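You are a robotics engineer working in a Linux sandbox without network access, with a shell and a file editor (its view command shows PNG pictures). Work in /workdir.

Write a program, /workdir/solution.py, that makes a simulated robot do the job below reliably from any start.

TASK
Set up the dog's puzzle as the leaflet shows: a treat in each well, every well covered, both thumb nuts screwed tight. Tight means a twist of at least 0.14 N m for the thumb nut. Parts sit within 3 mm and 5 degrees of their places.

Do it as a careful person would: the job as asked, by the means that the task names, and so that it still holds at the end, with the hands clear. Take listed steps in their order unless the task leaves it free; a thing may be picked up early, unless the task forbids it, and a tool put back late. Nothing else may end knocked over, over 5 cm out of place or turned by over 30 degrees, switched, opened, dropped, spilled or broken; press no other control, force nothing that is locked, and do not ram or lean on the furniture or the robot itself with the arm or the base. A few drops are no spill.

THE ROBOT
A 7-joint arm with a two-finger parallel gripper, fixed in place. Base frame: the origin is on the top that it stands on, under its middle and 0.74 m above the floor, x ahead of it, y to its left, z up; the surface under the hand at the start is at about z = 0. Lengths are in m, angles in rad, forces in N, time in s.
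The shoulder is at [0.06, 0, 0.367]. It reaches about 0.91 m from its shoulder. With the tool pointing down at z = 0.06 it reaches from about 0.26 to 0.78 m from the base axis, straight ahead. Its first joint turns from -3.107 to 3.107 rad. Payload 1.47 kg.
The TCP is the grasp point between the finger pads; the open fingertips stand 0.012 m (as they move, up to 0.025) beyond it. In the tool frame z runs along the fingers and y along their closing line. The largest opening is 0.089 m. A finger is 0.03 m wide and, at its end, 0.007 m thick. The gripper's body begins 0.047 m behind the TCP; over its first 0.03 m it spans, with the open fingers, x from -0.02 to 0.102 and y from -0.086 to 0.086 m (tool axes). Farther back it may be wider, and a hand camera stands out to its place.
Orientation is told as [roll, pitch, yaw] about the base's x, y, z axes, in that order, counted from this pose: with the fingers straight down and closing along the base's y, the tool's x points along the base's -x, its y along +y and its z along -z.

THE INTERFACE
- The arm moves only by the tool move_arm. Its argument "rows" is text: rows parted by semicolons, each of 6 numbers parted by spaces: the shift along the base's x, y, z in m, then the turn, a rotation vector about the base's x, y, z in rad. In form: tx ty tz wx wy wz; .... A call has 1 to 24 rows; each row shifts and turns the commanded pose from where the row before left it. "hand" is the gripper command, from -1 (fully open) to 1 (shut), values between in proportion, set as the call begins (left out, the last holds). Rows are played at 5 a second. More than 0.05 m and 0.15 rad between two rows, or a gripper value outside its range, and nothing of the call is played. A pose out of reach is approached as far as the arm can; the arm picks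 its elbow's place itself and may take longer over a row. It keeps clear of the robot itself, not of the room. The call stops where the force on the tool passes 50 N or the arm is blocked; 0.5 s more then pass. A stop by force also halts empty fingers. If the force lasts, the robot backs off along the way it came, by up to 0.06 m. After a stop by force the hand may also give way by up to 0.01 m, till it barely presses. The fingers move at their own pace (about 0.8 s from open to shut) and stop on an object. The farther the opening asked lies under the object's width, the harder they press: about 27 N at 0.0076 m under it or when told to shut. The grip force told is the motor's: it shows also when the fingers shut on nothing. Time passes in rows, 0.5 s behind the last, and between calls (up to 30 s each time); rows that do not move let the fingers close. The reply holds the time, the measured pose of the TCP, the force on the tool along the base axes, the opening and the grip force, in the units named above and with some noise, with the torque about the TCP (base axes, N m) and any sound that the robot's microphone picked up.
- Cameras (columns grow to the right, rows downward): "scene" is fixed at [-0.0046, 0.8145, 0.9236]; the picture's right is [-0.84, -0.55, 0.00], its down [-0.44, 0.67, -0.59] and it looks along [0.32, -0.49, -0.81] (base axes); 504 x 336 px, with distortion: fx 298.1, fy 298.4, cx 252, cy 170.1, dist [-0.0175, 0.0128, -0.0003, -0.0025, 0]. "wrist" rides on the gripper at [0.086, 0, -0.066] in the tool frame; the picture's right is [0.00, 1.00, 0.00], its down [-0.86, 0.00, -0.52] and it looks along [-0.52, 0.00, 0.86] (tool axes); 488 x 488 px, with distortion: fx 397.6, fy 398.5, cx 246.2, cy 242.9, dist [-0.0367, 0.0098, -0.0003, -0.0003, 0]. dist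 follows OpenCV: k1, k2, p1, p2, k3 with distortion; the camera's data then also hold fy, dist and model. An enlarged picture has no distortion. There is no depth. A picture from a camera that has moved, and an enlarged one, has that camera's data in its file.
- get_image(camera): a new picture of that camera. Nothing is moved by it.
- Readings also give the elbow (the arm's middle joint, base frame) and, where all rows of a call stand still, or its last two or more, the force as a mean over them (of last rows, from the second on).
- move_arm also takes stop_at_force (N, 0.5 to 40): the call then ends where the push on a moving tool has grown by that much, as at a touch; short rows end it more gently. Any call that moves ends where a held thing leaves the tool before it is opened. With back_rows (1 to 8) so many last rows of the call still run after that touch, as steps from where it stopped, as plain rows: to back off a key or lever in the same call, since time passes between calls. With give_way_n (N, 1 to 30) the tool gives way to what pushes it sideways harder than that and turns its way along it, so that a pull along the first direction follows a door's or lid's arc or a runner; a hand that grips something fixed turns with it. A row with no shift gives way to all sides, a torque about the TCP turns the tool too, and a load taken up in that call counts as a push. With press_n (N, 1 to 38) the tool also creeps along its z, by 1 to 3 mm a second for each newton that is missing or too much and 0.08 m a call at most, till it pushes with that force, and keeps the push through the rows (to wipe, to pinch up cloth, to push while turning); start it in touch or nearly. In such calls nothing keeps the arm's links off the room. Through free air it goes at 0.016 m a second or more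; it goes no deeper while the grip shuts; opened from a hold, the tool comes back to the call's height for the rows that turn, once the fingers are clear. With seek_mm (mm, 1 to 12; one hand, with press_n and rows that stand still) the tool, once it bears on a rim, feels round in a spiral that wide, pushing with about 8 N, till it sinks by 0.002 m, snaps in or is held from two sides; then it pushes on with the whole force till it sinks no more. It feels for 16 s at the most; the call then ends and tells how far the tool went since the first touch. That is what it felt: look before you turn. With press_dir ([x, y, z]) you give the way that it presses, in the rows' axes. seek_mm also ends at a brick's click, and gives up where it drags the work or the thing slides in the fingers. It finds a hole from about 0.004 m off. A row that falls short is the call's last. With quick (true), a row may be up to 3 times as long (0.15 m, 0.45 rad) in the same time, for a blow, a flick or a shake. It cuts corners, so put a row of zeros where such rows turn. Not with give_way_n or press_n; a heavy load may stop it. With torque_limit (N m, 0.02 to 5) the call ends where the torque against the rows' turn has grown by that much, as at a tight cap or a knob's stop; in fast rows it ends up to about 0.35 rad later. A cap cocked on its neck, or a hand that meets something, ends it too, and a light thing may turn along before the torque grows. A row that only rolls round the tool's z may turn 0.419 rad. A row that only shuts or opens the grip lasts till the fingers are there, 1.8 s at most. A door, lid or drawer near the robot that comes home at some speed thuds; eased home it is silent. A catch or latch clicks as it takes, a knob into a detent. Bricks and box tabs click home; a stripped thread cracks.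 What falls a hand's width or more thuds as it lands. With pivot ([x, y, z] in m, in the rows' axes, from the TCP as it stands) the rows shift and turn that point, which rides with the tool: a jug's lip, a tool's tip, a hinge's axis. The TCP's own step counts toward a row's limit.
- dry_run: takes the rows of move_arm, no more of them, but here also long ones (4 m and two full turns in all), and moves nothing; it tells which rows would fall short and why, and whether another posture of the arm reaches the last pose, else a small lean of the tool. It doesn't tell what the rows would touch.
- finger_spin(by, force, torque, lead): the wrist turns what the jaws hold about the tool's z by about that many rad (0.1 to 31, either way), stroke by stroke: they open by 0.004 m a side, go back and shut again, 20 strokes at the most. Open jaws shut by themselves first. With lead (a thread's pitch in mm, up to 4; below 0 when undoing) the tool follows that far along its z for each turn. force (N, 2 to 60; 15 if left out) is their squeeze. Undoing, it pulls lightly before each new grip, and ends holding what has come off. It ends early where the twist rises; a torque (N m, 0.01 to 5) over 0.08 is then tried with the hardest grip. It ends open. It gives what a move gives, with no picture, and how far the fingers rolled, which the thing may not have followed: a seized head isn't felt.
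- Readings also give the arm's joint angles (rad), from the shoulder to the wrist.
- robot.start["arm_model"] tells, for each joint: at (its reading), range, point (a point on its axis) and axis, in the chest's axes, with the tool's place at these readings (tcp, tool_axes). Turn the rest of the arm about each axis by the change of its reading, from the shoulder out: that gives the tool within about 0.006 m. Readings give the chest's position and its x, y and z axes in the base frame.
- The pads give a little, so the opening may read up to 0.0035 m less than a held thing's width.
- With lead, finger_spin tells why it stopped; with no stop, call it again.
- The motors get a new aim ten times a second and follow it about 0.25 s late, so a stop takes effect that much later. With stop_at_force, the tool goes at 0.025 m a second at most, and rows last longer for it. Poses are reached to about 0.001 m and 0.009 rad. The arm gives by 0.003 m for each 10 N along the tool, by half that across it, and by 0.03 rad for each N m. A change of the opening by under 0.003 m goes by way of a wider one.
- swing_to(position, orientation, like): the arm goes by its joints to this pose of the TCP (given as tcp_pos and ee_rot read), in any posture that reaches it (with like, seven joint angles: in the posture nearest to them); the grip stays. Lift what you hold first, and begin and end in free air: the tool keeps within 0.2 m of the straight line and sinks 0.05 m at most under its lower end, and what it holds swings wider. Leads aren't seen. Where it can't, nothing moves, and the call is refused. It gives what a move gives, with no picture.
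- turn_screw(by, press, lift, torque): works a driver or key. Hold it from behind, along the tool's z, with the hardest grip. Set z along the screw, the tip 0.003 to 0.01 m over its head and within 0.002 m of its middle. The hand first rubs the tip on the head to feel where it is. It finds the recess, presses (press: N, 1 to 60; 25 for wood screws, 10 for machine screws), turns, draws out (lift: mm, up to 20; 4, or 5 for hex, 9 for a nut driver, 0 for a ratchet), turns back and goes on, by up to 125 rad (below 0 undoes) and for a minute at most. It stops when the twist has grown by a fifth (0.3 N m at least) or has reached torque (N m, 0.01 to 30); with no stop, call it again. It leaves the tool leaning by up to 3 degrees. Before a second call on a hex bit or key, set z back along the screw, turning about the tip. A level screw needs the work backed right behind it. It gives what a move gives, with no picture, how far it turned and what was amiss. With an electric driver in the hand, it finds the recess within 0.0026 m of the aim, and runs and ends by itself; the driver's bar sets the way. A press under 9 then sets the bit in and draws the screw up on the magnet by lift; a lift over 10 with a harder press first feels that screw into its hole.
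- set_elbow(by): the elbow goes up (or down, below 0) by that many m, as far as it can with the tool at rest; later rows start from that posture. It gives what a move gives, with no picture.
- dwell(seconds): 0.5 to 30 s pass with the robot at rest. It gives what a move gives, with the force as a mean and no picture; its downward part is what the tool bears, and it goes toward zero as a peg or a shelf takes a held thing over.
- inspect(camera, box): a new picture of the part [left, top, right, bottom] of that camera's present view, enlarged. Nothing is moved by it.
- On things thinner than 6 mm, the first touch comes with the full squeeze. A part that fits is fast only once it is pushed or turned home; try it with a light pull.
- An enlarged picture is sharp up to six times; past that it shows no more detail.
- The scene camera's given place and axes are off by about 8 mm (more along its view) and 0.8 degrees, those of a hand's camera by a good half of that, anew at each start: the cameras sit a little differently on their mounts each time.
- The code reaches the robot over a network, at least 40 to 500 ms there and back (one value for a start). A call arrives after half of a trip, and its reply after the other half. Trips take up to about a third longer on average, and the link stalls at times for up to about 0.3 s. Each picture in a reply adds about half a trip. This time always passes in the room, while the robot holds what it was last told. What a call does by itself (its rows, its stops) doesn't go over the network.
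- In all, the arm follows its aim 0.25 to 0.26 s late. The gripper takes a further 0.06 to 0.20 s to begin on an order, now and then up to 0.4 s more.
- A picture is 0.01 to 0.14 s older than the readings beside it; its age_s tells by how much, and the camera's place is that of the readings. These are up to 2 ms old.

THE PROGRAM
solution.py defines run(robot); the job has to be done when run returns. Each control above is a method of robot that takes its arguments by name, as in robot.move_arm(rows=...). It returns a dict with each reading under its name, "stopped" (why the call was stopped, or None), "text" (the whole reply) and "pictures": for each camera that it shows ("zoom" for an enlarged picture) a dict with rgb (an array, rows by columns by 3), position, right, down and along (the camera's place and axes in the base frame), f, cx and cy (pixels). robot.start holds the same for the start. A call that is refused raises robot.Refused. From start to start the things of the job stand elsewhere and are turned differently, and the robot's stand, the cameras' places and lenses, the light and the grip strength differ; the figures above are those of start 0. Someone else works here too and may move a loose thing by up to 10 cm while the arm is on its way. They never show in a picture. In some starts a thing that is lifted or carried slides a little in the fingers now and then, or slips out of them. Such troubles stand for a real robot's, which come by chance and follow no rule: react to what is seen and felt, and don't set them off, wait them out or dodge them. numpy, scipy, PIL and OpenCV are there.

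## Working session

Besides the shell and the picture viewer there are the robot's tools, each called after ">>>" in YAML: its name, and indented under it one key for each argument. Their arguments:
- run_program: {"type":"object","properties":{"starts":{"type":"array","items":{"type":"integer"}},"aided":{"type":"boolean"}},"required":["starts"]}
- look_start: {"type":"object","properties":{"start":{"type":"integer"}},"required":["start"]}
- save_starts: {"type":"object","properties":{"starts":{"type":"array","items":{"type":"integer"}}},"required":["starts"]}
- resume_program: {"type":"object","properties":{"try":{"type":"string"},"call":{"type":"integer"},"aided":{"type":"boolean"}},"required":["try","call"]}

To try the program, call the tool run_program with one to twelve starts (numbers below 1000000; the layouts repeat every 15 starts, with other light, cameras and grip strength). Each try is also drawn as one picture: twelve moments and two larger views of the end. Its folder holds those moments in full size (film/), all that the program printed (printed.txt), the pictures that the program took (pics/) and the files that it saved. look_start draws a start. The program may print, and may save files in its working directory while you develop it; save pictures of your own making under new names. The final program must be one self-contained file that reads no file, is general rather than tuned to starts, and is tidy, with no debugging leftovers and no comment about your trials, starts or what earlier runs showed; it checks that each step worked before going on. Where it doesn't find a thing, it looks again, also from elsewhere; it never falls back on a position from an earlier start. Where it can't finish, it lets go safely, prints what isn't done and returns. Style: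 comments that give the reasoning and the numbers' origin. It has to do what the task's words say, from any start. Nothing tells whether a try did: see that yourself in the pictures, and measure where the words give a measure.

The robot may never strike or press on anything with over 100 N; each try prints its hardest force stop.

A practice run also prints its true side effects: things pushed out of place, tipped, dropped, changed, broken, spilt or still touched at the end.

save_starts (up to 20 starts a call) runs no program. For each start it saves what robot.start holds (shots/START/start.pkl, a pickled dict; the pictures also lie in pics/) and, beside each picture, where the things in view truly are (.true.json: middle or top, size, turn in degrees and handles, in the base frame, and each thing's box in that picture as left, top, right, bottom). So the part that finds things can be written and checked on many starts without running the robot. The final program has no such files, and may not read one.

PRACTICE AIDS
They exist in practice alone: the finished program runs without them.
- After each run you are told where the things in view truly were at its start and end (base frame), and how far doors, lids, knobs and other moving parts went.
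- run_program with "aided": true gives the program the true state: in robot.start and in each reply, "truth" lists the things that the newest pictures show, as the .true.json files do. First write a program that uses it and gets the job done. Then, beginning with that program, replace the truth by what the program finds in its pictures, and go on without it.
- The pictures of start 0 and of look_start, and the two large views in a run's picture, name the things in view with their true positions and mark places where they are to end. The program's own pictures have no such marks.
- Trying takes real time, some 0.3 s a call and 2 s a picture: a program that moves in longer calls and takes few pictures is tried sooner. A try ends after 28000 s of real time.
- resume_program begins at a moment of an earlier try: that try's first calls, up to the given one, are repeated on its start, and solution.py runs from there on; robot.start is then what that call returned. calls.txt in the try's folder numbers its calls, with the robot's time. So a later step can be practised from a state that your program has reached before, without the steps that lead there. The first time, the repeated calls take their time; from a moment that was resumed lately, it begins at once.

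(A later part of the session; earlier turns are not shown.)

```bash
cd /workdir && cat src/3_motion.py
```

```text
# ----------------------------------------------------------------------------------- motion
# The last joint is in the middle of its range when the camera is on the hand's far side, and at
# its end 3.05 rad from there. This "swivel" is kept within less, as the elbow shifts it a little.
MOST_SWIVEL = 2.7
# Upper arm and forearm add up to 0.649 m; some bend is kept.
MOST_STRETCH = 0.643
# Once the forearm has rolled by a quarter turn the wrist turns over, which takes 0.1 m off the reach.
MOST_ROLL = 1.5
# At this height of the TCP a carried part passes 0.02 m over the knobs on the board.
TRAVEL = 0.12


def to_polar(tool):
    """A tool pose as bearing, radius, height, swivel, lean and roll."""
    roll, lean, yaw = Rotation.from_matrix((tool @ DOWN)[:3, :3]).as_euler("xyz")
    place = tool[:3, 3]
    bearing = bearing_of(place)
    return np.array([bearing, radius_of(place), place[2], wrap(yaw - bearing - np.pi), lean, roll])


def from_polar(polar):
    bearing, radius, z, swivel, lean, roll = polar
    return tool_pose(around_shoulder(bearing, radius, z), bearing + np.pi + swivel, lean, roll)


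def swivel_of(tool):
    return to_polar(tool)[3]


def wrist_of(tool):
    """The wrist lies 0.247 m behind the TCP and 0.076 m to the side, towards the shoulder."""
    behind = backed(tool, 0.247)[:3, 3]
    inward = SHOULDER - behind
    inward -= tool[:3, 2] * (inward @ tool[:3, 2])
    return behind + 0.076 * inward / np.linalg.norm(inward)


def within_reach(tool):
    return np.linalg.norm(wrist_of(tool) - SHOULDER) < MOST_STRETCH


def box_points(solids, spacing):
    """Points over the faces of the solids' bounding boxes."""
    points = []
    for solid in solids:
        low, high = solid.min(axis=0), solid.max(axis=0)
        grid = cuboid(*[np.linspace(a, b, int(np.ceil((b - a) / spacing)) + 1) for a, b in zip(low, high)])
        points.append(grid[np.any(np.isclose(grid, low) | np.isclose(grid, high), axis=1)])
    return np.vstack(points)


def hand_points(gap, load=None):
    """The hand's surface in the tool's frame, with that of a thing that it holds."""
    points = [box_points(finger_solids(gap), 0.012), box_points(HAND_SOLIDS, 0.022)]
    if load:
        points += [moved(load.pose, solid) for solid in load.kind.solids]
    return np.vstack(points)


class Obstacles:
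    """Boxes to keep clear of, each with a margin of its own."""

    def __init__(self):
        self.boxes = []

    def add(self, solids, frame, margin):
        for solid in solids:
            low, high = solid.min(axis=0), solid.max(axis=0)
            self.boxes.append((inverse(frame @ pose((low + high) / 2)), (high - low) / 2, margin))

    def distance(self, points, radii=0.0):
        """The least room between balls at these points and the boxes, up to 0.05 m."""
        middle = points.mean(axis=0)
        extent = np.linalg.norm(points - middle, axis=1).max() + np.max(radii)
        least = 0.05
        for to_box, half, margin in self.boxes:
            if np.linalg.norm(np.maximum(np.abs(moved(to_box, middle)) - half, 0)) < extent + 0.07:
                beyond = np.abs(moved(to_box, points)) - half
                gaps = np.linalg.norm(np.maximum(beyond, 0), axis=1) + np.minimum(beyond.max(axis=1), 0)
                least = min(least, (gaps - radii).min() - margin)
        return least

    def hide(self, eye, points):
        """Which of the points lie in or behind a box, as seen from the eye."""
        hidden = np.zeros(len(points), bool)
        for to_box, half, margin in self.boxes:
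            start = moved(to_box, eye)
            ways = moved(to_box, points) - start + 1e-12
            shares = np.array([(side * (half + margin) - start) / ways for side in (-1, 1)])
            hidden |= shares.min(axis=0).max(axis=1) < np.minimum(shares.max(axis=0).min(axis=1), 1)
        return hidden

    def clearance(self, tool, hand):
        """The room left round the hand, the wrist and the forearm's lower end."""
        wrist = wrist_of(tool)
        forearm = SHOULDER + (0, 0, 0.1) - wrist  # the elbow is above the shoulder
        balls = [backed(tool, back)[:3, 3] for back in (0.16, 0.20, 0.24, 0.27)]
        balls += [wrist, wrist + 0.25 * forearm * (radius_of(wrist) > 0.3)]
        return min(self.distance(moved(tool, hand)), self.distance(np.array(balls), 0.052))


def eased(start, end, length, turn):
    """Steps from start to end that begin and end gently and keep within a row's limits."""
    count = int(np.ceil(1.5 * max(length / 0.045, turn / 0.135))) + 1
    shares = np.arange(1, count + 1) / count
    return [start + (end - start) * share for share in shares ** 2 * (3 - 2 * shares)]


def polar_path(corners):
    """Tool poses along legs that are straight in polar terms, so that they go round the robot."""
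    path = []
    for start, end in zip(corners, corners[1:]):
        change = np.abs(end - start)
        length = np.linalg.norm([change[0] * max(start[1], end[1]), change[1], change[2]])
        turn = np.linalg.norm([end[0] + end[3] - start[0] - start[3], change[4], change[5]])
        if length > 1e-4 or turn > 1e-3:
            path += [from_polar(polar) for polar in eased(start, end, length, turn)]
    return path


def straight_path(start, end, step):
    """Tool poses on the straight line, at most step apart."""
    shift, turn = end[:3, 3] - start[:3, 3], turn_between(start, end)
    count = int(max(1, np.ceil(np.linalg.norm(shift) / step), np.ceil(np.linalg.norm(turn) / 0.1)))
    return [shifted(start, np.r_[shift, turn] * (index + 1) / count) for index in range(count)]


def as_rows(start, path):
    rows = [np.r_[end[:3, 3] - begin[:3, 3], turn_between(begin, end)]
            for begin, end in zip([start] + path, path)]
    return "; ".join(" ".join(f"{number:.6f}" for number in row) for row in rows)


def hand_command(gap):
    return float(np.clip(1 - 2 * gap / FULL_GAP, -1, 1))


class Linkage:
    """The arm's joints, from the model that the robot tells."""

    def __init__(self, start):
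        model = start["arm_model"]
        chest = pose(start["chest position"])
        chest[:3, :3] = np.transpose(start["chest axes"])
        self.rest = np.array(model["at"])
        self.points = moved(chest, model["point"])
        self.axes = np.array(model["axis"]) @ chest[:3, :3].T
        self.tool = reading_pose(start)

    def at(self, angles):
        """The tool's pose at these angles, and how each joint then shifts and turns it."""
        frame, points, axes = np.eye(4), [], []
        turns = Rotation.from_rotvec(self.axes * (angles - self.rest)[:, None]).as_matrix()
        for point, axis, turn in zip(self.points, self.axes, turns):
            points.append(moved(frame, point))
            axes.append(frame[:3, :3] @ axis)
            frame = frame @ np.r_[np.c_[turn, point - turn @ point], [[0, 0, 0, 1]]]
        tool = frame @ self.tool
        return tool, np.c_[np.cross(axes, tool[:3, 3] - points), axes].T

    def along(self, angles, path):
        """The angles along a path: the robot always moves its joints by the least that it can."""
        angles = np.array(angles)
        for goal in path:
            for tool in straight_path(self.at(angles)[0], goal, 0.012):
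                reached, slopes = self.at(angles)
                error = np.r_[tool[:3, 3] - reached[:3, 3], turn_between(reached, tool)]
                angles = angles + slopes.T @ np.linalg.solve(slopes @ slopes.T + 1e-4 * np.eye(6), error)
            yield angles


class Arm:
    """Moves the arm to absolute poses.

    Rows count from the commanded pose, which the robot does not tell. The joints go in steps
    of 0.1 degrees, so the measured pose scatters round it by half a millimetre. It is therefore
    followed here by adding up the rows, and drawn to the running mean of the readings.
    """

    def __init__(self, robot):
        self.robot = robot
        self.linkage = Linkage(robot.start)
        self.upright = None  # the reply after the elbow was last raised
        self.choosy = True   # whether ways on which the wrist would turn over are refused
        self.take(robot.start)

    def take(self, reply):
        """Starts afresh from a reading, after a call that chose its own way."""
        self.reply = reply
        self.aim = self.tool
        self.readings = 1
        return reply

    @property
    def tool(self):
        return reading_pose(self.reply)

    @property
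    def gap(self):
        return self.reply["finger_gap"]

    @property
    def turned_over(self):
        return abs(self.reply["joint angles"][4]) > MOST_ROLL

    @property
    def polar(self):
        """The commanded pose; near the last joint's ends its reading tells the swivel's side."""
        polar = to_polar(self.aim)
        if abs(polar[3]) > 2.0 and polar[3] * self.reply["joint angles"][6] > 0:
            polar[3] -= 2 * np.pi * np.sign(polar[3])
        return polar

    def follow(self, path, **options):
        """Plays a path; gives the reason if it was cut short."""
        for first in range(0, len(path), 24):
            part = path[first:first + 24]
            self.reply = self.robot.move_arm(rows=as_rows(self.aim, part), **options)
            options.pop("hand", None)
            stopped = self.reply["stopped"]
            error = np.r_[self.tool[:3, 3] - part[-1][:3, 3], turn_between(part[-1], self.tool)]
            slack = 0.004 + 0.01 * np.ptp([tool[:3, 3] for tool in path], axis=0).sum()  # long moves settle late
            if stopped and "as far along as the tool got" in stopped:
                self.aim = nearest_on([self.aim] + part, self.tool[:3, 3])
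            elif stopped or np.linalg.norm(error[:3]) > slack or np.linalg.norm(error[3:]) > 0.03:
                self.take(self.reply)
                stopped = stopped or "the arm fell short"
            else:
                self.readings = min(self.readings + 1, 6)
                self.aim = shifted(part[-1], error / self.readings)
            if stopped:
                return stopped
        return None

    def line(self, goal, step=0.02, **options):
        return self.follow(straight_path(self.aim, goal, step), **options)

    def touch(self, goal, force=3.0, step=0.001):
        """Creeps towards the goal; tells whether something was met on the way."""
        stopped = self.line(goal, step, stop_at_force=force)
        if stopped and "as much as was asked" not in stopped:
            raise Setback(stopped)
        return bool(stopped)

    def grip(self, gap):
        """Sets the fingers' opening; at zero they take hold with their full force."""
        self.reply = self.robot.move_arm(rows="0 0 0 0 0 0", hand=hand_command(gap))

    def can_follow(self, path):
        """Whether the wrist stays the right way up; the robot knows its body and its joints' ends."""
        postures = self.linkage.along(self.reply["joint angles"], path)
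        if self.choosy and not self.turned_over and any(abs(angles[4]) > MOST_ROLL for angles in postures):
            note("veto", to_polar(path[-1]))
            return False
        picked = np.unique(np.linspace(0, len(path) - 1, 24).round().astype(int))
        reply = self.robot.dry_run(rows=as_rows(self.aim, [path[index] for index in picked]))
        return "fall short" not in reply["text"]

    def raise_elbow(self):
        """Turning the hand makes the elbow wander sideways; this brings it back to the top."""
        angles = self.reply["joint angles"]
        if self.reply is not self.upright and max(abs(angles[2]), abs(angles[4])) > 0.6:
            self.reply = self.upright = self.robot.set_elbow(by=0.3)
            note("elbow", np.array(angles) / 1000, np.array(self.reply["joint angles"]) / 1000, self.tool[:3, 3] - self.aim[:3, 3], self.reply["stopped"])

    def unwind(self, obstacles, hand):
        """Gives the arm an upright posture again, high over the table where the hand may swing."""
        bearing, _, _, swivel, _, _ = self.polar
        for path in self.routes(from_polar([bearing, 0.38, 0.44, swivel, 0, 0]), obstacles, hand):
            self.follow(path)
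            break
        if self.tool[2, 3] < 0.38:  # a swing may sink by 0.05 m, and the leaflet is 0.27 m high
            raise Setback("the arm cannot rise")
        yaw = bearing + np.pi + np.clip(swivel, -1, 1)
        self.take(self.robot.swing_to(position=around_shoulder(bearing, 0.38, 0.44).tolist(),
                                      orientation=[0, 0, wrap(yaw)], like=[bearing, 0, 0, 1.7, 0, 1.4, 0]))
        note("unwound", np.array(self.reply["joint angles"]) / 1000, self.tool[:3, 3], self.reply["stopped"])

    def routes(self, goal, obstacles, hand):
        """The clear ways to a pose, the lowest and most direct first."""
        start, end = self.polar, to_polar(goal)
        # A way may be as tight as its ends are, but no tighter.
        least = min(0.004, obstacles.clearance(self.aim, hand), obstacles.clearance(goal, hand)) - 0.001
        # Only a short way may stay low: something may have been put in it unseen.
        ways = [[start, end]] if apart(self.aim, goal) < 0.03 else []
        for height, radius in itertools.product((TRAVEL, 0.15, 0.19, 0.25, 0.36), (None, 0.6, 0.4)):
            ups = [start.copy(), end.copy()]
            for corner in ups:
                corner[2] = max(corner[2], height)
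            if radius is None:
                ways.append([start, *ups, end])
                continue
            # Turn where there is room: drawn in from the leaflet, or out from the stand.
            for corner in ups:
                corner[1] = np.clip(corner[1], 0.33, radius)
            ways.append([start, *ups, end])
            ways.append([start, np.r_[start[:2], ups[0][2], start[3:]], *ups,
                         np.r_[end[:2], ups[1][2], end[3:]], end])
        for corners in ways:
            path = polar_path(corners) or [goal]
            if all(within_reach(tool) and obstacles.clearance(tool, hand) >= least for tool in path):
                yield path

    def travel(self, goal, obstacles, hand, then=(), gap=None):
        """Goes to a pose if the poses to follow can be reached from it; tells whether it did."""
        self.raise_elbow()
        if abs(self.reply["joint angles"][4]) > MOST_ROLL - 0.3 and self.reply["grasp_force"] < 5:
            self.unwind(obstacles, hand)  # but nothing is carried that high
        for path in itertools.islice(self.routes(goal, obstacles, hand), 4):
            if self.can_follow(path + list(then)):
                # Two rows at rest let the arm settle before a picture is taken.
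                options = {} if gap is None else {"hand": hand_command(gap)}
                stopped = self.follow(path + [goal] * 2, **options)
                if stopped:
                    raise Setback(stopped)
                return True
        return False


def nearest_on(path, place):
    """The pose on a path that is nearest to a place."""
    fine = [tool for start, end in zip(path, path[1:]) for tool in straight_path(start, end, 0.0001)]
    return min([path[0]] + fine, key=lambda tool: np.linalg.norm(tool[:3, 3] - place))
```

```bash
cd /workdir && cat src/4_scene.py
```

```text
# ------------------------------------------------------------------------------------ scene
TABLE_SOLID = cuboid((-2, 2), (-2, 2), (-1, 0))


def aimed(target, distance, swivel, lean):
    """The tool pose in which the camera looks at a point from that far."""
    tool = tool_pose((0, 0, 0), bearing_of(target) + np.pi + swivel, lean)
    tool[:3, 3] = target - tool[:3, :3] @ (CAMERA_PLACE + distance * CAMERA_AXIS)
    return tool


def guided(slot):
    """The pose in its guide that is nearest to where a slot's part is thought to lie."""
    x, y, z = slot.lying[:3, 3]
    if slot.kind is COVER:
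        eye = moved(slot.pose, (COVER_ARM, 0, 0))
        return pose(eye, np.arctan2(eye[1] - y, eye[0] - x)) @ pose((-COVER_ARM, 0, 0))
    return {SLIDER: pose((x, CHANNEL_Y, DECK)), BLOCK: slot.pose,
            NUT: pose((*slot.pose[:2, 3], z))}.get(slot.kind, slot.lying)


class Scene:
    """What is known of the table, kept up to date by looking."""

    def __init__(self, robot, arm):
        self.robot, self.arm = robot, arm
        self.camera = Camera(robot.start)
        self.slots = leaflet_steps()
        self.leaflet = self.board = None
        self.loose = []     # the parts that lie on the table
        self.held = None    # the part in the hand, posed in the tool's frame
        self.taken = None   # that pose as it was when the fingers closed
        self.overview = []  # the views of the last survey

    def picture(self):
        reply = self.robot.get_image(camera="wrist")
        return View(reply["pictures"]["wrist"], self.camera, self.arm.tool, self.arm.gap)

    def fixtures(self):
        """The robot's stand, the leaflet and the wall."""
        obstacles = Obstacles()
        obstacles.add(STAND_SOLIDS, np.eye(4), 0.004)
        if self.leaflet is not None:
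            # The survey places the leaflet to about a centimetre.
            obstacles.add([np.vstack(LEAFLET_TILES)], self.leaflet @ LEAFLET_SHEET, 0.012)
            obstacles.add(LEAFLET_BACKING, self.leaflet, 0.004)
        return obstacles

    def obstacles(self, skip=None):
        obstacles = self.fixtures()
        obstacles.add([TABLE_SOLID], np.eye(4), -0.004)
        if self.board is not None:
            obstacles.add(BOARD_SOLIDS, self.board, -0.002)
        for slot in self.slots:
            if slot.lying is not None and slot is not skip:
                obstacles.add(slot.kind.solids, self.board @ slot.lying, 0.0)
        for thing in self.loose:
            if thing is not skip:
                obstacles.add(thing.kind.solids, thing.pose, 0.003)
        return obstacles

    def hand(self, gap=None):
        return hand_points(self.arm.gap if gap is None else gap, self.held)

    def foreground(self, view):
        """The pixels of the hand, its load, the stand and the leaflet with its drawn parts."""
        mask = view.fingers() | view.paint(STAND_SOLIDS[:1], grow=3)
        if self.leaflet is not None:
            mask |= view.paint(LEAFLET_TILES, self.leaflet @ LEAFLET_SHEET, 6)
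        if self.held:
            mask |= view.paint(self.held.kind.solids, view.tool @ self.held.pose, 8)
        return mask

    def off_table(self, view):
        """The pixels in which nothing can be seen lying on the table."""
        mask = self.foreground(view)
        if self.board is not None:
            mask |= view.paint(BOARD_SOLIDS, self.board, 4) | self.on_board(view, self.board)
        return mask

    def on_board(self, view, board, skip=None):
        """The pixels of the parts that have been fitted; the treats lie below the rims."""
        mask = np.zeros(view.shape, bool)
        for slot in self.slots:
            if slot.lying is not None and slot is not skip and slot.kind is not TREAT:
                mask |= view.paint(slot.kind.solids, board @ slot.lying, 3)
        return mask

    def look_at(self, target, distance=0.26, swivel=None, lean=0.35):
        """A view of a point, as nearly from that side and at that lean as there is room for."""
        obstacles, fixtures, hand = self.obstacles(), self.fixtures(), self.hand()
        wanted = np.clip(self.arm.polar[3], -1.5, 1.5) if swivel is None else swivel
        choices = itertools.product(wanted + np.arange(-2, 2.1, 0.5), lean + np.arange(-0.6, 0.61, 0.2))
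        for turn, tilt in sorted(choices, key=lambda c: abs(c[0] - wanted) + 3 * abs(c[1] - lean)):
            tool = aimed(target, distance, turn, tilt)
            sight_line = np.linspace(moved(tool, CAMERA_PLACE), target, 14)[:-2]
            if (abs(swivel_of(tool)) < MOST_SWIVEL and within_reach(tool)
                    and obstacles.clearance(tool, hand) > 0.02 and fixtures.distance(sight_line) > 0.012
                    and self.arm.travel(tool, obstacles, hand)):
                return self.picture()
        raise Setback("there is no place to look from")

    def survey(self, again=0):
        """Looks over the table from high up; each repeat does so from other places."""
        arm = self.arm
        if self.leaflet is None:
            # Nothing is known yet: rise, and draw in over the stand, before turning the hand.
            start = arm.polar
            above = start + (0, 0, 0.06, 0, 0, 0)
            drawn_in = np.r_[start[0], 0.4, 0.46, start[3:]]
            arm.follow(polar_path([start, above, drawn_in, np.r_[drawn_in[:3], 0, 0, 0]]))
        # From 0.5 m up five views overlap and show the half circle that the arm reaches.
        radius, z, lean = ((0.39, 0.5, 0.58), (0.36, 0.42, 0.25), (0.42, 0.42, 0.8))[again % 3]
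        bearings = np.linspace(-1.5, 1.5, 5) if again == 0 else np.linspace(-1.8, 1.8, 8)
        views = []
        for bearing in bearings[::-1] if arm.polar[0] > 0 else bearings:
            if arm.travel(from_polar([bearing, radius, z, 0, lean, 0]), self.obstacles(), self.hand()):
                views.append(self.picture())
        if not views:
            raise Setback("there is no place to look from")
        self.overview = views
        if self.leaflet is None:
            self.camera.balance(views)
            leaflet, score = find_leaflet(views)
            note("leaflet", leaflet, score)
            if score < 0.5:
                raise Setback("the leaflet was not found")
            self.leaflet = leaflet

    def board_sight(self, view, board):
        return Sight(view, self.foreground(view) | self.on_board(view, board))

    def find_board(self, views):
        """Finds the board anew, as the largest patch of wood in these views."""
        found = [(board_patch(view, self.foreground(view)), view) for view in views]
        found = [(patch, view) for patch, view in found if patch is not None]
        if not found:
            raise Setback("the board was not found")
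        patch, view = max(found, key=lambda pair: pair[0].sum())
        for _ in range(3):
            view = self.look_at(view.on_level(centroid(patch), DECK)[0], 0.44, 0.0, STRAIGHT_DOWN)
            patch = board_patch(view, self.foreground(view))
            if patch is None:
                break
            fits = [fit_pose([self.board_sight(view, guess)], guess, [0.02, 0.02, 0.006, 0.01, 0.01, 0.1],
                             (0.012, 0.008, 0.005, 0.003, 0.002))
                    for guess in board_guesses(view, patch)]
            board, fit = min(fits, key=lambda pair: pair[1].misfit)
            note("board", board, [f[1] for f in fits])
            if fit.share > 0.6:
                self.board = pose((*board[:2, 3], 0), yaw_of(board))
                return view
        raise Setback("the board was not found")

    def calibrate(self, first):
        """Finds how the camera sits on the hand, from views of the board from several sides."""
        middle = moved(self.board, (0, 0, DECK))
        views = [first] + [self.look_at(middle, distance, swivel, lean) for distance, swivel, lean in (
            (0.30, -1.8, 0.3), (0.20, -0.9, 0.0), (0.26, 0.0, 0.3), (0.20, 0.9, 0.1), (0.26, 1.8, 0.5))]
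        sights = [self.board_sight(view, self.board) for view in views]
        # The mount is told to be off by about 5 mm and half a degree. The table is level.
        spread = np.r_[[0.005] * 3, [0.01] * 3, flat(0.01, 0.03, 0.001)]
        guess, mount = self.board, self.camera.mount
        fit = refine(sights, lambda values, view: inverse(view.tool @ mount @ twist(values[:6]))
                     @ shifted(guess, values[6:]), spread, (0.012, 0.008, 0.005, 0.003, 0.0015, 0.001))
        note("calibration", fit)
        if fit.share < 0.6:
            raise Setback("the views of the board do not agree")
        self.camera.mount = mount @ twist(fit.values[:6])
        self.board = shifted(guess, fit.values[6:])

    def explore(self):
        """Finds the leaflet, the board, the camera's true place and the parts."""
        for again in range(3):
            try:
                self.survey(again)
                self.calibrate(self.find_board(self.overview))
                for view in self.overview:
                    self.notice(view)
                return
            except Setback as setback:
                note("setback", str(setback))
                reason = setback
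        raise Stuck(reason)

    def track_board(self, view):
        """Refines the board's pose in a view; tells whether it is still about where it was."""
        sights = [self.board_sight(view, self.board)]
        fits = [fit_pose(sights, self.board, flat(0.003, 0.015), (0.003, 0.0015, 0.001))]
        if fits[0][1].share < 0.9:  # it stands loose, and a few newtons shove it
            fits.append(fit_pose(sights, self.board, flat(0.01, 0.05), (0.008, 0.005, 0.003, 0.0015, 0.001)))
        board, fit = min(fits, key=lambda pair: pair[1].misfit)
        note("track", board, fit)
        if fit.share < 0.65:
            return False
        self.board = board
        return True

    def follow_board(self, distance=0.44):
        """A view of the board from above; the board is found anew if it has been moved."""
        view = self.look_at(moved(self.board, (0, 0, DECK)), distance, 0.0, STRAIGHT_DOWN)
        if not self.track_board(view):
            view = self.find_board([view])
            self.track_board(view)
        return view

    def notice(self, view):
        """Brings the list of loose parts up to date with a view; gives those that it shows."""
        hidden = self.off_table(view)
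        shown = []
        for thing in spot_parts(view, hidden):
            known = [old for old in self.loose
                     if old.kind is thing.kind and apart(old.pose, thing.pose) < 0.025]
            if not known:
                self.loose.append(thing)
            elif thing.match > min(known[0].match, 0.6):
                known[0].pose, known[0].match = thing.pose, thing.match
            shown.append(known[0] if known else thing)
        # Glare can hide a part's colour, so it is only dropped where something else shows instead.
        known = np.any([view.table] + [view.paint(thing.kind.solids, thing.pose, 2) for thing in shown], axis=0)
        for thing in list(self.loose):
            place = view.paint(thing.kind.solids, thing.pose) & ~hidden
            if thing not in shown and place.sum() > 100 and known[place].mean() > 0.75:
                self.loose.remove(thing)
        return shown

    def missing(self, kind):
        """How many more parts of a kind are needed than are known."""
        return (sum(slot.kind is kind and slot.lying is None for slot in self.slots)
                - sum(thing.kind is kind and thing.match > 0 for thing in self.loose))

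    def search(self, kind, place=None):
        """Looks for missing parts of a kind: round a place, then over the whole table."""
        if place is not None:
            self.notice(self.look_at(place * (1, 1, 0), 0.32))
        for again in range(1, 4):
            if self.missing(kind) > 0:
                self.survey(again)
                for view in self.overview:
                    self.notice(view)

    def measure(self, thing, views, last=False):
        """Refines the pose of a part on the table; tells whether it fits these views."""
        kind = thing.kind
        sights = [PartSight(view, self.off_table(view), kind) for view in views]
        spread = flat(0.01, 0.3 if kind.symmetry else FIXED)
        # What has no table showing round it lies on the tray.
        view = views[0]
        rim = view.paint(kind.solids, thing.pose, 9) & ~view.paint(kind.solids, thing.pose, 4)
        rim &= ~self.off_table(view)
        thing.pose[2, 3] = TRAY_FLOOR if view.table[rim].sum() < 0.3 * rim.sum() else 0.0
        note("rim", float(view.table[rim].mean()))
        # A slider is only 2 mm longer than wide, too little for the rough pose to tell.
        guesses = [thing.pose @ pose(yaw=turn) for turn in (0, np.pi / 2)[:1 + (kind is SLIDER)]]
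        fits = [fit_pose(sights, guess, spread, (0.004, 0.002, 0.001, 0.001)) for guess in guesses]
        found, fit = min(fits, key=lambda pair: pair[1].misfit)
        note("measure", kind.name, found, [f[1] for f in fits])
        if fit.share < 0.5 or (last and fit_pose(sights[-1:], found, [FIXED] * 6, [0.001])[1].share < 0.4):
            return False
        thing.pose = found
        return True

    def examine(self, thing):
        """A close view of a loose part, or of one of its kind near its place, and that part."""
        side = (None, 1.2, -1.2)[thing.tries % 3]
        thing.tries += 1
        for _ in range(3):
            place = moved(thing.pose, (0, 0, 0.01))
            view = self.look_at(place, swivel=side)
            shown = [other for other in self.notice(view) if other.kind is thing.kind]
            shown += [thing] * (thing in self.loose and thing.match > 0)  # glare may hide its colour
            nearest = min(shown, key=lambda other: apart(other.pose, pose(place)), default=None)
            if nearest is None:
                break
            thing = nearest
            if apart(thing.pose, pose(place)) < 0.04:
                if self.measure(thing, [view]):
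                    return thing, view
                break
        thing.match = 0.0
        raise Setback(f"the {thing.kind.name} was not found where it had been")

    def measure_held(self, view):
        """Refines the held part's pose in the hand; tells whether it shows there."""
        held = self.held
        sights = [PartSight(view, view.fingers(4), held.kind)]
        to_camera = inverse(self.camera.mount)
        turn = 0.1 if held.kind.symmetry else FIXED
        # One view hardly tells a shift across the fingers from one along them. But a part is
        # taken to within a millimetre; after that it slides along them or swings between them.
        slid = [0.0007, 0.0005, 0.004, 0.005, 0.02, turn / 2]
        swung = [0.004, 0.002, 0.006, 0.15, 0.15, 1.5 * turn]
        pads = pose((0, 0, tip_reach(view.gap) - 0.007))
        guesses = [(self.taken, slid, 0.0), (raised(self.taken, 0.007), slid, 0.1)]
        guesses += [(pads @ pose(lean=swing) @ inverse(pads) @ self.taken, swung, 0.2)
                    for swing in (0, 0.25, -0.25, 0.5, -0.5)]
        best = 0.45
        for guess, spread, handicap in guesses:
            if 0.95 - handicap > best:
                fit = refine(sights, lambda values, _: to_camera @ shifted(guess, values),
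                             spread, (0.008, 0.005, 0.0025, 0.001, 0.0006)[spread is slid:])
                if fit.share - handicap > best:
                    best, held.pose = fit.share - handicap, shifted(guess, fit.values)
                    note("held", held.kind.name, held.pose, fit, self.taken)
        return best > 0.45

    def measure_fitted(self, slot, view):
        """Refines where a slot's part lies on the board; tells whether it shows there."""
        kind, hidden = slot.kind, self.foreground(view)
        if kind is TREAT:
            hidden |= ~view.paint([disc(WELL_RADIUS - 0.001, DECK, *slot.pose[:2, 3])], self.board)
        blockers = Obstacles()
        blockers.add(RAIL_SOLIDS, self.board, 0.0003)
        for other in self.slots:
            if other.lying is not None and other is not slot:
                blockers.add(other.kind.solids, self.board @ other.lying, 0.0003)
        # What guides a part leaves it about a millimetre of play; a cover swings about its eye.
        spread = {TREAT: flat(0.01, 0.2), SLIDER: [0.01, *flat(0.0006, 0.015)[1:]], BLOCK: flat(0.0006, 0.015),
                  COVER: flat(0.0005, 0.2), NUT: flat(0.0005, FIXED, 0.005)}[kind]
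        pivot = pose((COVER_ARM * (kind is COVER), 0, 0))
        guess = guided(slot) @ pivot

        def lying(values):
            return shifted(guess, values) @ inverse(pivot)

        to_camera = inverse(view.pose) @ self.board
        fit = refine([PartSight(view, hidden, kind, blockers)], lambda values, _: to_camera @ lying(values),
                     spread, (0.006, 0.003, 0.001, 0.001)[kind is BLOCK:])
        place = view.paint(kind.solids, self.board @ lying(fit.values)) & ~hidden
        own = view.coloured(kind.hue, kind.saturation)[place]
        note("fitted", slot.name, inverse(slot.pose) @ lying(fit.values), fit, own.sum() / max(1, len(own)))
        if fit.share < 0.5 or own.sum() < 0.15 * len(own):
            return False
        slot.lying = lying(fit.values)
        return True
```

```bash
cd /workdir && cat src/5_job.py
```

```text
# -------------------------------------------------------------------------------------- job
def grip_pose(kind, yaw, tip, lean=0.0):
    """The tool's pose in a part's frame, with the fingers' lowest corners at the height tip."""
    tool = tool_pose((0, 0, 0), yaw, lean)
    reach = tip_reach(kind.width(tool[:3, 1]))
    corner = moved(tool, (-np.sign(lean) * FINGER_HALF, 0, reach))
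    # Leaning pads cover more of the handle when it lies nearer to their lowest corner.
    anchor = moved(tool, (-1.2 * FINGER_HALF * np.clip(lean, -0.5, 0.5), 0, reach))
    tool[:3, 3] = -anchor[0], -anchor[1], tip - corner[2]
    return tool


def lowest_tip(tool, gap):
    return moved(tool, np.vstack(finger_solids(gap)))[:, 2].min()


def handle_width(kind, grip):
    return kind.width(grip[:3, 1])


def stand_off(tool):
    """Where the hand waits before a grip, with the fingertips well over the handle."""
    return raised(backed(tool, 0.03), 0.015)


def usable(tool):
    return within_reach(tool) and abs(swivel_of(tool)) < MOST_SWIVEL


def cramped(tool):
    """The arm meets its own column once the back of the hand is within 0.2 m of its axis."""
    return radius_of(backed(tool, 0.247)[:3, 3]) < 0.225


def variants(kind, target):
    """The poses in which a part is equally right at its place."""
    step = kind.symmetry or np.pi / 6
    return [target @ pose(yaw=turn) for turn in np.arange(0, 2 * np.pi - 0.01, step)]


def way_in(slot):
    """The pose, in the board's frame, at which the hand lets go of a slot's part."""
    if slot.kind is TREAT:  # the fingers do not fit into a well, so they stop just over its rim
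        return raised(slot.pose, DECK + 0.0015 - TREAT.tip - WELL_FLOOR)
    if slot.kind is SLIDER:  # it only goes in where the channel has no lips
        return pose((0, CHANNEL_Y, DECK))
    return slot.pose


def in_place(slot):
    """Whether a part lies at its slot, with a third of the task's 3 mm and 5 degrees to spare."""
    if slot.kind in (TREAT, BLOCK):  # their well or their gap holds them
        return True
    if slot.kind is NUT:
        return slot.lying[2, 3] < STUD_SHOULDER + 0.003
    turn = wrap(yaw_of(slot.lying) - yaw_of(slot.pose), slot.kind.symmetry)
    return apart(slot.lying, slot.pose) < 0.002 and abs(turn) < np.radians(3.3)


def cluttered(view, thing, tool, gap):
    """The share of the ground under the fingertips that is not bare table, such as the tray."""
    across = (-gap / 2 - 0.009, -gap / 2, gap / 2, gap / 2 + 0.009)
    tips = moved(tool, cuboid(np.linspace(-0.017, 0.017, 5), across, [tip_reach(gap)]))
    bare = view.table | view.paint(thing.kind.solids, thing.pose, 3)
    return 1 - view.read(bare, view.project(tips * (1, 1, 0)), True).mean()


FINGER_ROOM = 0.016  # the fingers open by this much more than the handle is wide
NUT_GAP = 0.030 + FINGER_ROOM
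TIGHT = 0.2  # N m: the task's 0.14, and twice the noise of the torque's reading


class Job:
    def __init__(self, robot):
        self.robot = robot
        self.arm = Arm(robot)
        self.scene = Scene(robot, self.arm)

    # Choosing grips

    def room(self, tool, hand, obstacles):
        """The room round the hand at a grip and on its way there; below zero if unusable."""
        if not (usable(tool) and usable(stand_off(tool))):
            return -1.0
        return min(obstacles.clearance(tool, hand), obstacles.clearance(stand_off(tool), hand))

    def placings(self, kind, grip, slot):
        """The costs and poses, in the board's frame, of the ways to fit a part held by this grip."""
        scene = self.scene
        obstacles = scene.obstacles()
        hand = hand_points(handle_width(kind, grip) + FINGER_ROOM)
        choices = []
        for target in variants(kind, way_in(slot)):
            tool = scene.board @ target @ grip
            room = self.room(tool, hand, obstacles)
            if room > 0:
                choices.append((swivel_of(tool) ** 2 + 100 * max(0, 0.01 - room), target))
        return sorted(choices, key=lambda choice: choice[0])

    def grips(self, thing, slot, view):
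        """The grips for a part, best first, each with whether it can be fitted in that grip.

        A part too far off or too near the stand for an upright grip is taken at a lean, to be
        set down at a better place.
        """
        kind, obstacles = thing.kind, self.scene.obstacles(thing)
        quarter = np.arange(4) * np.pi / 2
        around = np.arange(24) * np.pi / 12

        def ranked(choices):
            ranks = []
            for cost, grip in choices:
                tool, gap = thing.pose @ grip, handle_width(kind, grip) + FINGER_ROOM
                room = self.room(tool, hand_points(gap), obstacles)
                if room > 0 and not cramped(tool):
                    cost += 0.3 * swivel_of(tool) ** 2 + 200 * max(0, 0.01 - room)
                    ranks.append((cost + 4 * cluttered(view, thing, tool, gap), grip))
            return sorted(ranks, key=lambda rank: rank[0])

        yaws = around if kind.round else quarter[::2]
        if kind is COVER:
            yaws = np.pi + np.linspace(-1.2, 1.2, 9)  # so that the camera sees its eye in the hand
        ranks = []
        for cost, grip in ranked([(0, grip_pose(kind, yaw, kind.tip)) for yaw in yaws]):
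            ranks += [(cost + 0.3 * more, grip) for more, _ in self.placings(kind, grip, slot)[:1]]
        for _, grip in sorted(ranks, key=lambda rank: rank[0])[:3]:
            yield grip, True
        for lean in (0, 0.15, 0.3, 0.45, 0.6, 0.75, 0.9):
            choices = [(0, grip_pose(kind, yaw, max(kind.handle_foot + 0.003, kind.tip - lean / 100), side * lean))
                       for yaw in (around if kind.round else quarter) for side in {np.sign(lean), -np.sign(lean)}]
            for _, grip in ranked(choices)[:3]:
                yield grip, False

    # Taking and setting down

    def pick(self, thing, slot, view):
        """Takes a part up; tells whether the grip is one to fit it in."""
        arm, scene, kind = self.arm, self.scene, thing.kind
        obstacles = scene.obstacles()
        for grip, final in self.grips(thing, slot, view):
            tool, gap = thing.pose @ grip, handle_width(kind, grip) + FINGER_ROOM
            if (not any(np.allclose(grip, failed) for failed in thing.failed)
                    and arm.travel(stand_off(tool), obstacles, scene.hand(gap), [tool, stand_off(tool)], gap)):
                break
        else:
            thing.failed = ()
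            raise Setback(f"the {kind.name} cannot be reached")
        note("grip", kind.name, grip, final)
        if not scene.measure(thing, [view, scene.picture()], last=True):
            raise Setback(f"the {kind.name} has been moved")
        tool = thing.pose @ grip
        thing.failed += (grip,)
        if kind is TREAT and cluttered(view, thing, tool, gap) > 0.1:
            tool = raised(tool, max(0, TRAY_RIM + 0.0015 - lowest_tip(tool, gap)))
        arm.line(stand_off(tool))
        if arm.touch(tool, step=0.003):
            # The tray's rim may stop a finger a little early, which leaves grip enough.
            short = np.linalg.norm(arm.aim[:3, 3] - tool[:3, 3])
            arm.line(backed(arm.aim, 0.002))
            if short > 0.004:
                arm.line(stand_off(tool))
                raise Setback(f"the fingers met something over the {kind.name}")
        arm.grip(0)
        note("closed", arm.gap, handle_width(kind, grip), arm.reply["grasp_force"], arm.reply["wrist_force"])
        # The pads give by up to 3.5 mm.
        if not -0.006 < arm.gap - handle_width(kind, grip) < 0.003:
            self.let_go(gap)
            raise Setback(f"the fingers missed the {kind.name}")
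        scene.loose.remove(thing)
        scene.held = Thing(kind, inverse(arm.tool) @ thing.pose)
        scene.held.pose[1, 3] = 0.0  # the closing fingers centre it
        scene.taken = scene.held.pose
        self.carry(arm.line(stand_off(tool), 0.012))
        return final and not arm.turned_over

    def carry(self, stopped):
        if stopped or self.dropped():
            raise Setback(stopped or "the part has slipped out of the fingers")

    def dropped(self):
        return self.scene.held is not None and self.arm.gap < 0.006  # no handle is that thin

    def let_go(self, gap=None):
        """Opens the fingers and draws the hand back."""
        arm = self.arm
        arm.grip(min(FULL_GAP, arm.gap + FINGER_ROOM) if gap is None else gap)
        self.scene.held = None
        arm.line(stand_off(arm.aim), 0.012)

    def free_places(self):
        """Bare places on the table that the upright hand reaches with ease, the roomiest first."""
        scene = self.scene
        places = np.array([around_shoulder(bearing, radius, 0) for radius in np.arange(0.3, 0.63, 0.02)
                           for bearing in np.arange(-1.8, 1.8, 0.02 / radius)])
        obstacles = scene.obstacles()
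        choices = []
        for place in places:
            for radius in (0.10, 0.08, 0.06, 0.045):
                ring = np.vstack([disc(share * radius, 0, *place[:2], 12) for share in (0.3, 0.65, 1)])
                if (np.any([view.read(view.table, view.project(ring)) for view in scene.overview], axis=0).all()
                        and obstacles.distance(ring + (0, 0, 0.02)) > 0.01):
                    choices.append((apart(pose(place), scene.board) - 6 * radius, radius, place))
                    break
        return [(radius, place) for _, radius, place in sorted(choices, key=lambda choice: choice[0])]

    def set_down(self):
        """Puts the held part on a bare place, from where it can be taken afresh."""
        arm, scene = self.arm, self.scene
        held, obstacles = scene.held, scene.obstacles()
        middle = (held.kind.corners.min(axis=0) + held.kind.corners.max(axis=0)) / 2 * (1, 1, 0)
        extent = np.linalg.norm((held.kind.corners - middle)[:, :2], axis=1).max()
        opened = hand_points(arm.gap + FINGER_ROOM)
        for radius, place in self.free_places():
            if radius < extent + 0.015:
                continue
            targets = [pose(place, yaw) @ pose(-middle) for yaw in np.arange(12) * np.pi / 6]
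            if held.kind is COVER:  # with its eye away from the robot, as it will be taken
                targets = [target for target in targets if np.cos(yaw_of(target) - bearing_of(place)) > -0.3]
            target = min(targets, key=lambda target: abs(swivel_of(target @ inverse(held.pose))))
            tool = target @ inverse(held.pose)
            if (self.room(tool, opened, obstacles) > 0.002
                    and arm.travel(raised(tool, 0.05), obstacles, scene.hand(), [tool])):
                break
        else:
            raise Setback("there is no bare place to set a part down")
        scene.measure_held(scene.picture())
        tool = target @ inverse(held.pose)
        self.carry(arm.line(raised(tool, 0.025)))
        arm.touch(raised(tool, -0.004), step=0.002)
        thing = Thing(held.kind, target)
        scene.loose.append(thing)
        self.let_go()
        return thing

    def fetch(self, slot):
        """Ends with a part for this slot in the hand, in a grip to fit it in."""
        scene = self.scene
        scene.search(slot.kind)
        things = [thing for thing in scene.loose if thing.kind is slot.kind]
        if not things:
            raise Stuck(f"no {slot.kind.name} was found")
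        thing = min(things, key=lambda thing: thing.tries // 2 + apart(thing.pose, scene.board) - thing.match)
        for _ in range(3):
            thing, view = scene.examine(thing)
            if self.pick(thing, slot, view):
                return
            thing = self.set_down()
        raise Setback(f"no grip was found to fit the {slot.kind.name} in")

    # Fitting

    def bring(self, slot, height, targets=None):
        """Brings the held part to that height over its way in; gives its pose and the tool's at the bottom."""
        arm, scene = self.arm, self.scene
        for _ in range(3):
            grip = inverse(scene.held.pose)
            for target in targets or [target for _, target in self.placings(slot.kind, grip, slot)]:
                tool = scene.board @ target @ grip
                # The way there passes over the knobs, which stand 0.031 m over the deck.
                if arm.travel(raised(tool, height + 0.03), scene.obstacles(), scene.hand(), [tool]):
                    break
            else:
                raise Setback(f"the place of the {slot.name} cannot be reached")
            for _ in range(2):  # once from above, and again from close by
                self.carry(None)
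                view = scene.picture()
                if not scene.measure_held(view):
                    raise Setback(f"the {slot.kind.name} is not in the hand as it was taken")
                if not scene.track_board(view):
                    break
                tool = scene.board @ target @ inverse(scene.held.pose)
                if tilt_of(tool @ DOWN) > {NUT: 0.04, TREAT: 0.25}.get(slot.kind, 0.08):
                    raise Setback(f"the {slot.kind.name} has turned in the fingers")
                if arm.touch(raised(tool, height), step=0.005):
                    self.carry(arm.line(raised(tool, height + 0.03)))
                    raise Setback(f"the {slot.kind.name} met something over the board")
            else:
                return target, tool
            scene.follow_board()
        raise Setback("the board is not where it was")

    def lower(self, tool):
        """Lowers the held part till it bears; gives how far it then is over where it should be."""
        self.arm.touch(raised(tool, -0.003))
        note("lowered", self.arm.tool[:3, 3] - tool[:3, 3], self.arm.reply["wrist_force"], self.arm.reply["stopped"])
        self.carry(None)
        return self.arm.tool[2, 3] - tool[2, 3]

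    def put_treat(self, slot):
        target, tool = self.bring(slot, 0.02)
        if self.arm.touch(tool, step=0.002) and self.arm.aim[2, 3] > tool[2, 3] + 0.003:
            self.carry(self.arm.line(raised(tool, 0.04)))
            raise Setback("the treat met the rim of its well")
        self.carry(None)
        slot.lying = raised(target, WELL_FLOOR - target[2, 3])
        self.let_go(self.arm.gap + 0.008)

    def put_lid(self, slot):
        """Lays a slider or the block into the channel, or a cover's eye over its stud."""
        height = (STUD_TOP if slot.kind is COVER else RAIL) - DECK + 0.003
        target, tool = self.bring(slot, height)
        # There is about a millimetre of play. Where it bears on a rim, try as far to each side.
        for aside in ((0, 0), (0, 1), (0, -1), (1, 0), (-1, 0), (1, 1), (-1, -1), (1, -1), (-1, 1)):
            trial = pose(self.scene.board[:3, :2] @ aside * 0.001) @ tool
            if any(aside):
                self.carry(self.arm.follow([raised(self.arm.aim, 0.002), raised(trial, height)]))
            if self.lower(trial) < 0.0035:
                slot.lying = target
                self.let_go()
                return
        self.carry(self.arm.line(raised(tool, height + 0.03)))
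        raise Setback(f"the {slot.name} does not go into its place")

    def push(self, slot):
        """Pushes a lid to its slot with one open finger, which leaves it free to follow its guide."""
        arm, scene, kind = self.arm, self.scene, slot.kind
        way = slot.pose[:3, 3] - slot.lying[:3, 3]
        along = slot.pose[:3, 1 if kind is COVER else 0]  # a cover swings, the others slide
        way = along * (way @ along)
        obstacles, choices = scene.obstacles(), []
        for side, skew in itertools.product((-1, 1), (0, -0.25, 0.25, -0.5, 0.5)):
            grip = grip_pose(kind, (0 if kind is COVER else np.pi / 2) + (side < 0) * np.pi + skew, kind.tip)
            gap = handle_width(kind, grip) + FINGER_ROOM
            start = scene.board @ slot.lying @ grip
            slack = FINGER_ROOM / 2 / np.cos(skew)
            end = pose(scene.board[:3, :3] @ (way + slack * along * np.sign(way @ along))) @ start
            hand = hand_points(gap)
            if self.room(start, hand, obstacles) > 0 and self.room(end, hand, scene.fixtures()) > 0:
                choices.append((swivel_of(start) ** 2 + 8 * abs(skew), start, end, gap))
        for _, start, end, gap in sorted(choices, key=lambda choice: choice[0]):
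            if arm.travel(stand_off(start), obstacles, scene.hand(gap), [start, end], gap):
                break
        else:
            raise Setback(f"the {slot.name} cannot be reached")
        if not arm.touch(start, step=0.004):
            arm.touch(end, 4.0, 0.003)
            left = inverse(scene.board)[:3, :3] @ (end[:3, 3] - arm.tool[:3, 3])
            note("pushed", way, left, arm.reply["wrist_force"], arm.reply["stopped"])
            if left @ way < way @ way:
                slot.lying = pose(way - along * (left @ along)) @ slot.lying
            arm.line(pose((start[:3, 3] - end[:3, 3]) / apart(start, end) * 0.004) @ arm.aim)
        arm.line(stand_off(arm.aim), 0.012)

    def stroke(self, slot):
        """The widest clear stroke round a stud: the tool's first pose in the board's frame, and the turn."""
        scene = self.scene
        polar = to_polar(scene.board @ slot.pose @ grip_pose(NUT, 0, NUT.tip))
        obstacles, hand = scene.obstacles(slot), hand_points(NUT_GAP)
        runs = [[]]
        for swivel in np.arange(2.5, -2.51, -0.1):  # clockwise from above, as a nut is screwed on
            tool = from_polar([*polar[:3], swivel, 0, 0])
            if obstacles.clearance(tool, hand) > 0.002:
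                runs[-1].append(tool)
            else:
                runs.append([])
        run = max(runs, key=len)
        if len(run) < 6:
            raise Setback(f"there is no room to turn the {slot.name}")
        # Up to half a turn, finger_spin makes one stroke from where the hand is.
        run = run[max(0, len(run) - 29) // 2:][:29]
        return inverse(scene.board) @ run[0], 0.1 * (len(run) - 1)

    def put_nut(self, slot):
        """Sets a nut on its stud and gives it its first stroke without letting go."""
        start, turn = self.stroke(slot)
        target = pose(slot.pose[:3, 3], yaw_of(start @ self.scene.held.pose))
        _, tool = self.bring(slot, STUD_TOP - STUD_SHOULDER + 0.003, [target])
        if abs(self.scene.held.pose[0, 3]) > 0.0015:
            raise Setback("the thumb nut is off the axis that the hand turns about")
        slot.lying = raised(slot.pose, self.lower(tool))
        self.scene.held = None
        self.screw(slot, True)

    def screw(self, slot, holding=False):
        """Turns a nut on its stud, stroke by stroke, till its twist has risen."""
        arm, scene = self.arm, self.scene
        start, turn = self.stroke(slot)
        height = slot.lying[2, 3] - STUD_SHOULDER
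        if not holding:
            tool = raised(scene.board @ start, height)
            if not arm.travel(stand_off(tool), scene.obstacles(slot), scene.hand(NUT_GAP), [tool], NUT_GAP):
                raise Setback(f"the {slot.name} cannot be reached")
            if arm.touch(tool, step=0.004):
                arm.line(stand_off(tool))
                raise Setback(f"the fingers met something over the {slot.name}")
        # The thread is good for six turns; eight are allowed.
        for _ in range(int(16 * np.pi / turn)):
            reply = arm.take(self.robot.finger_spin(by=turn, force=15, torque=TIGHT, lead=1000 * PITCH))
            height = max(0, height - PITCH * reply["fingers rolled"] / (2 * np.pi))
            slot.lying = raised(slot.pose, height)
            note("spin", reply["fingers rolled"], reply["strokes"], arm.gap, height, inverse(scene.board @ slot.pose)[:3] @ arm.tool[:, 3], reply["stopped"])
            if reply["stopped"] or arm.gap < NUT_GAP - 0.01:
                break
            dragged = apart(arm.tool, scene.board @ start) > 0.0025
            arm.follow(polar_path([arm.polar, to_polar(raised(scene.board @ start, height))]))
            if dragged and scene.track_board(scene.picture()):  # a stroke off the axis drags the board
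                arm.line(raised(scene.board @ start, height))
        slot.tight = "rose to the torque" in (reply["stopped"] or "")
        self.let_go(NUT_GAP)

    def check(self, slot):
        """Looks at a part that has been put on the board, and sets it right if need be."""
        scene = self.scene
        sides = [0.0, 1.3, -1.3]
        for _ in range(8):
            view = scene.picture()
            if not scene.track_board(view):
                scene.follow_board()
            elif scene.measure_fitted(slot, view):
                if in_place(slot) and (slot.kind is not NUT or slot.tight):
                    slot.done = True
                    return
                (self.screw if slot.kind is NUT else self.push)(slot)
                continue
            if not sides:
                slot.lying = None
                raise Setback(f"the {slot.name} is not where it was put")
            scene.look_at(moved(scene.board, slot.lying[:3, 3]), 0.2, sides.pop(0), 0.45)
        raise Setback(f"the {slot.name} does not come to its place")

    # The whole job

    def fill(self, slot):
        if slot.lying is None:
            self.fetch(slot)
            {TREAT: self.put_treat, NUT: self.put_nut}.get(slot.kind, self.put_lid)(slot)
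        self.check(slot)

    def review(self):
        """A look over the whole board; what is not clearly in place there is checked again."""
        scene = self.scene
        view = scene.follow_board(0.3)
        for slot in scene.slots:
            if slot.kind is not TREAT and not (scene.measure_fitted(slot, view) and in_place(slot)):
                slot.done = False

    def recover(self):
        """Frees the hand after a setback, and looks for a part that has slipped out of it."""
        arm, scene = self.arm, self.scene
        if self.dropped():
            lost, scene.held = scene.held, None
            arm.grip(0.04)
            scene.search(lost.kind, (arm.tool @ lost.pose)[:3, 3])
        elif scene.held:
            self.set_down()

    def persist(self, step, *arguments):
        for attempt in range(8):
            self.arm.choosy = attempt < 3
            try:
                self.recover()
                return step(*arguments)
            except (Setback, self.robot.Refused) as setback:
                note("setback", str(setback))
                reason = setback
        raise Stuck(reason)

    def fill_all(self):
        for slot in self.scene.slots:
            if not slot.done:
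                self.persist(self.fill, slot)

    def do(self):
        self.scene.explore()
        self.fill_all()
        self.persist(self.review)
        self.fill_all()

    def withdraw(self):
        """Leaves the hand empty and well over the table."""
        arm = self.arm
        with contextlib.suppress(Stuck):
            self.persist(lambda: None)
        if self.scene.held:  # no bare place can be reached, so it is laid on what is below
            with contextlib.suppress(Setback):
                arm.touch(raised(arm.aim, -arm.aim[2, 3]), step=0.004)
            self.let_go()
        arm.line(raised(arm.aim, max(0, TRAVEL + 0.03 - arm.aim[2, 3])))


def run(robot):
    job = Job(robot)
    try:
        job.do()
        print("The puzzle is set up.")
    except Stuck as reason:
        print(f"Stopped: {reason}. Not done:", ", ".join(slot.name for slot in job.scene.slots if not slot.done))
    job.withdraw()
```

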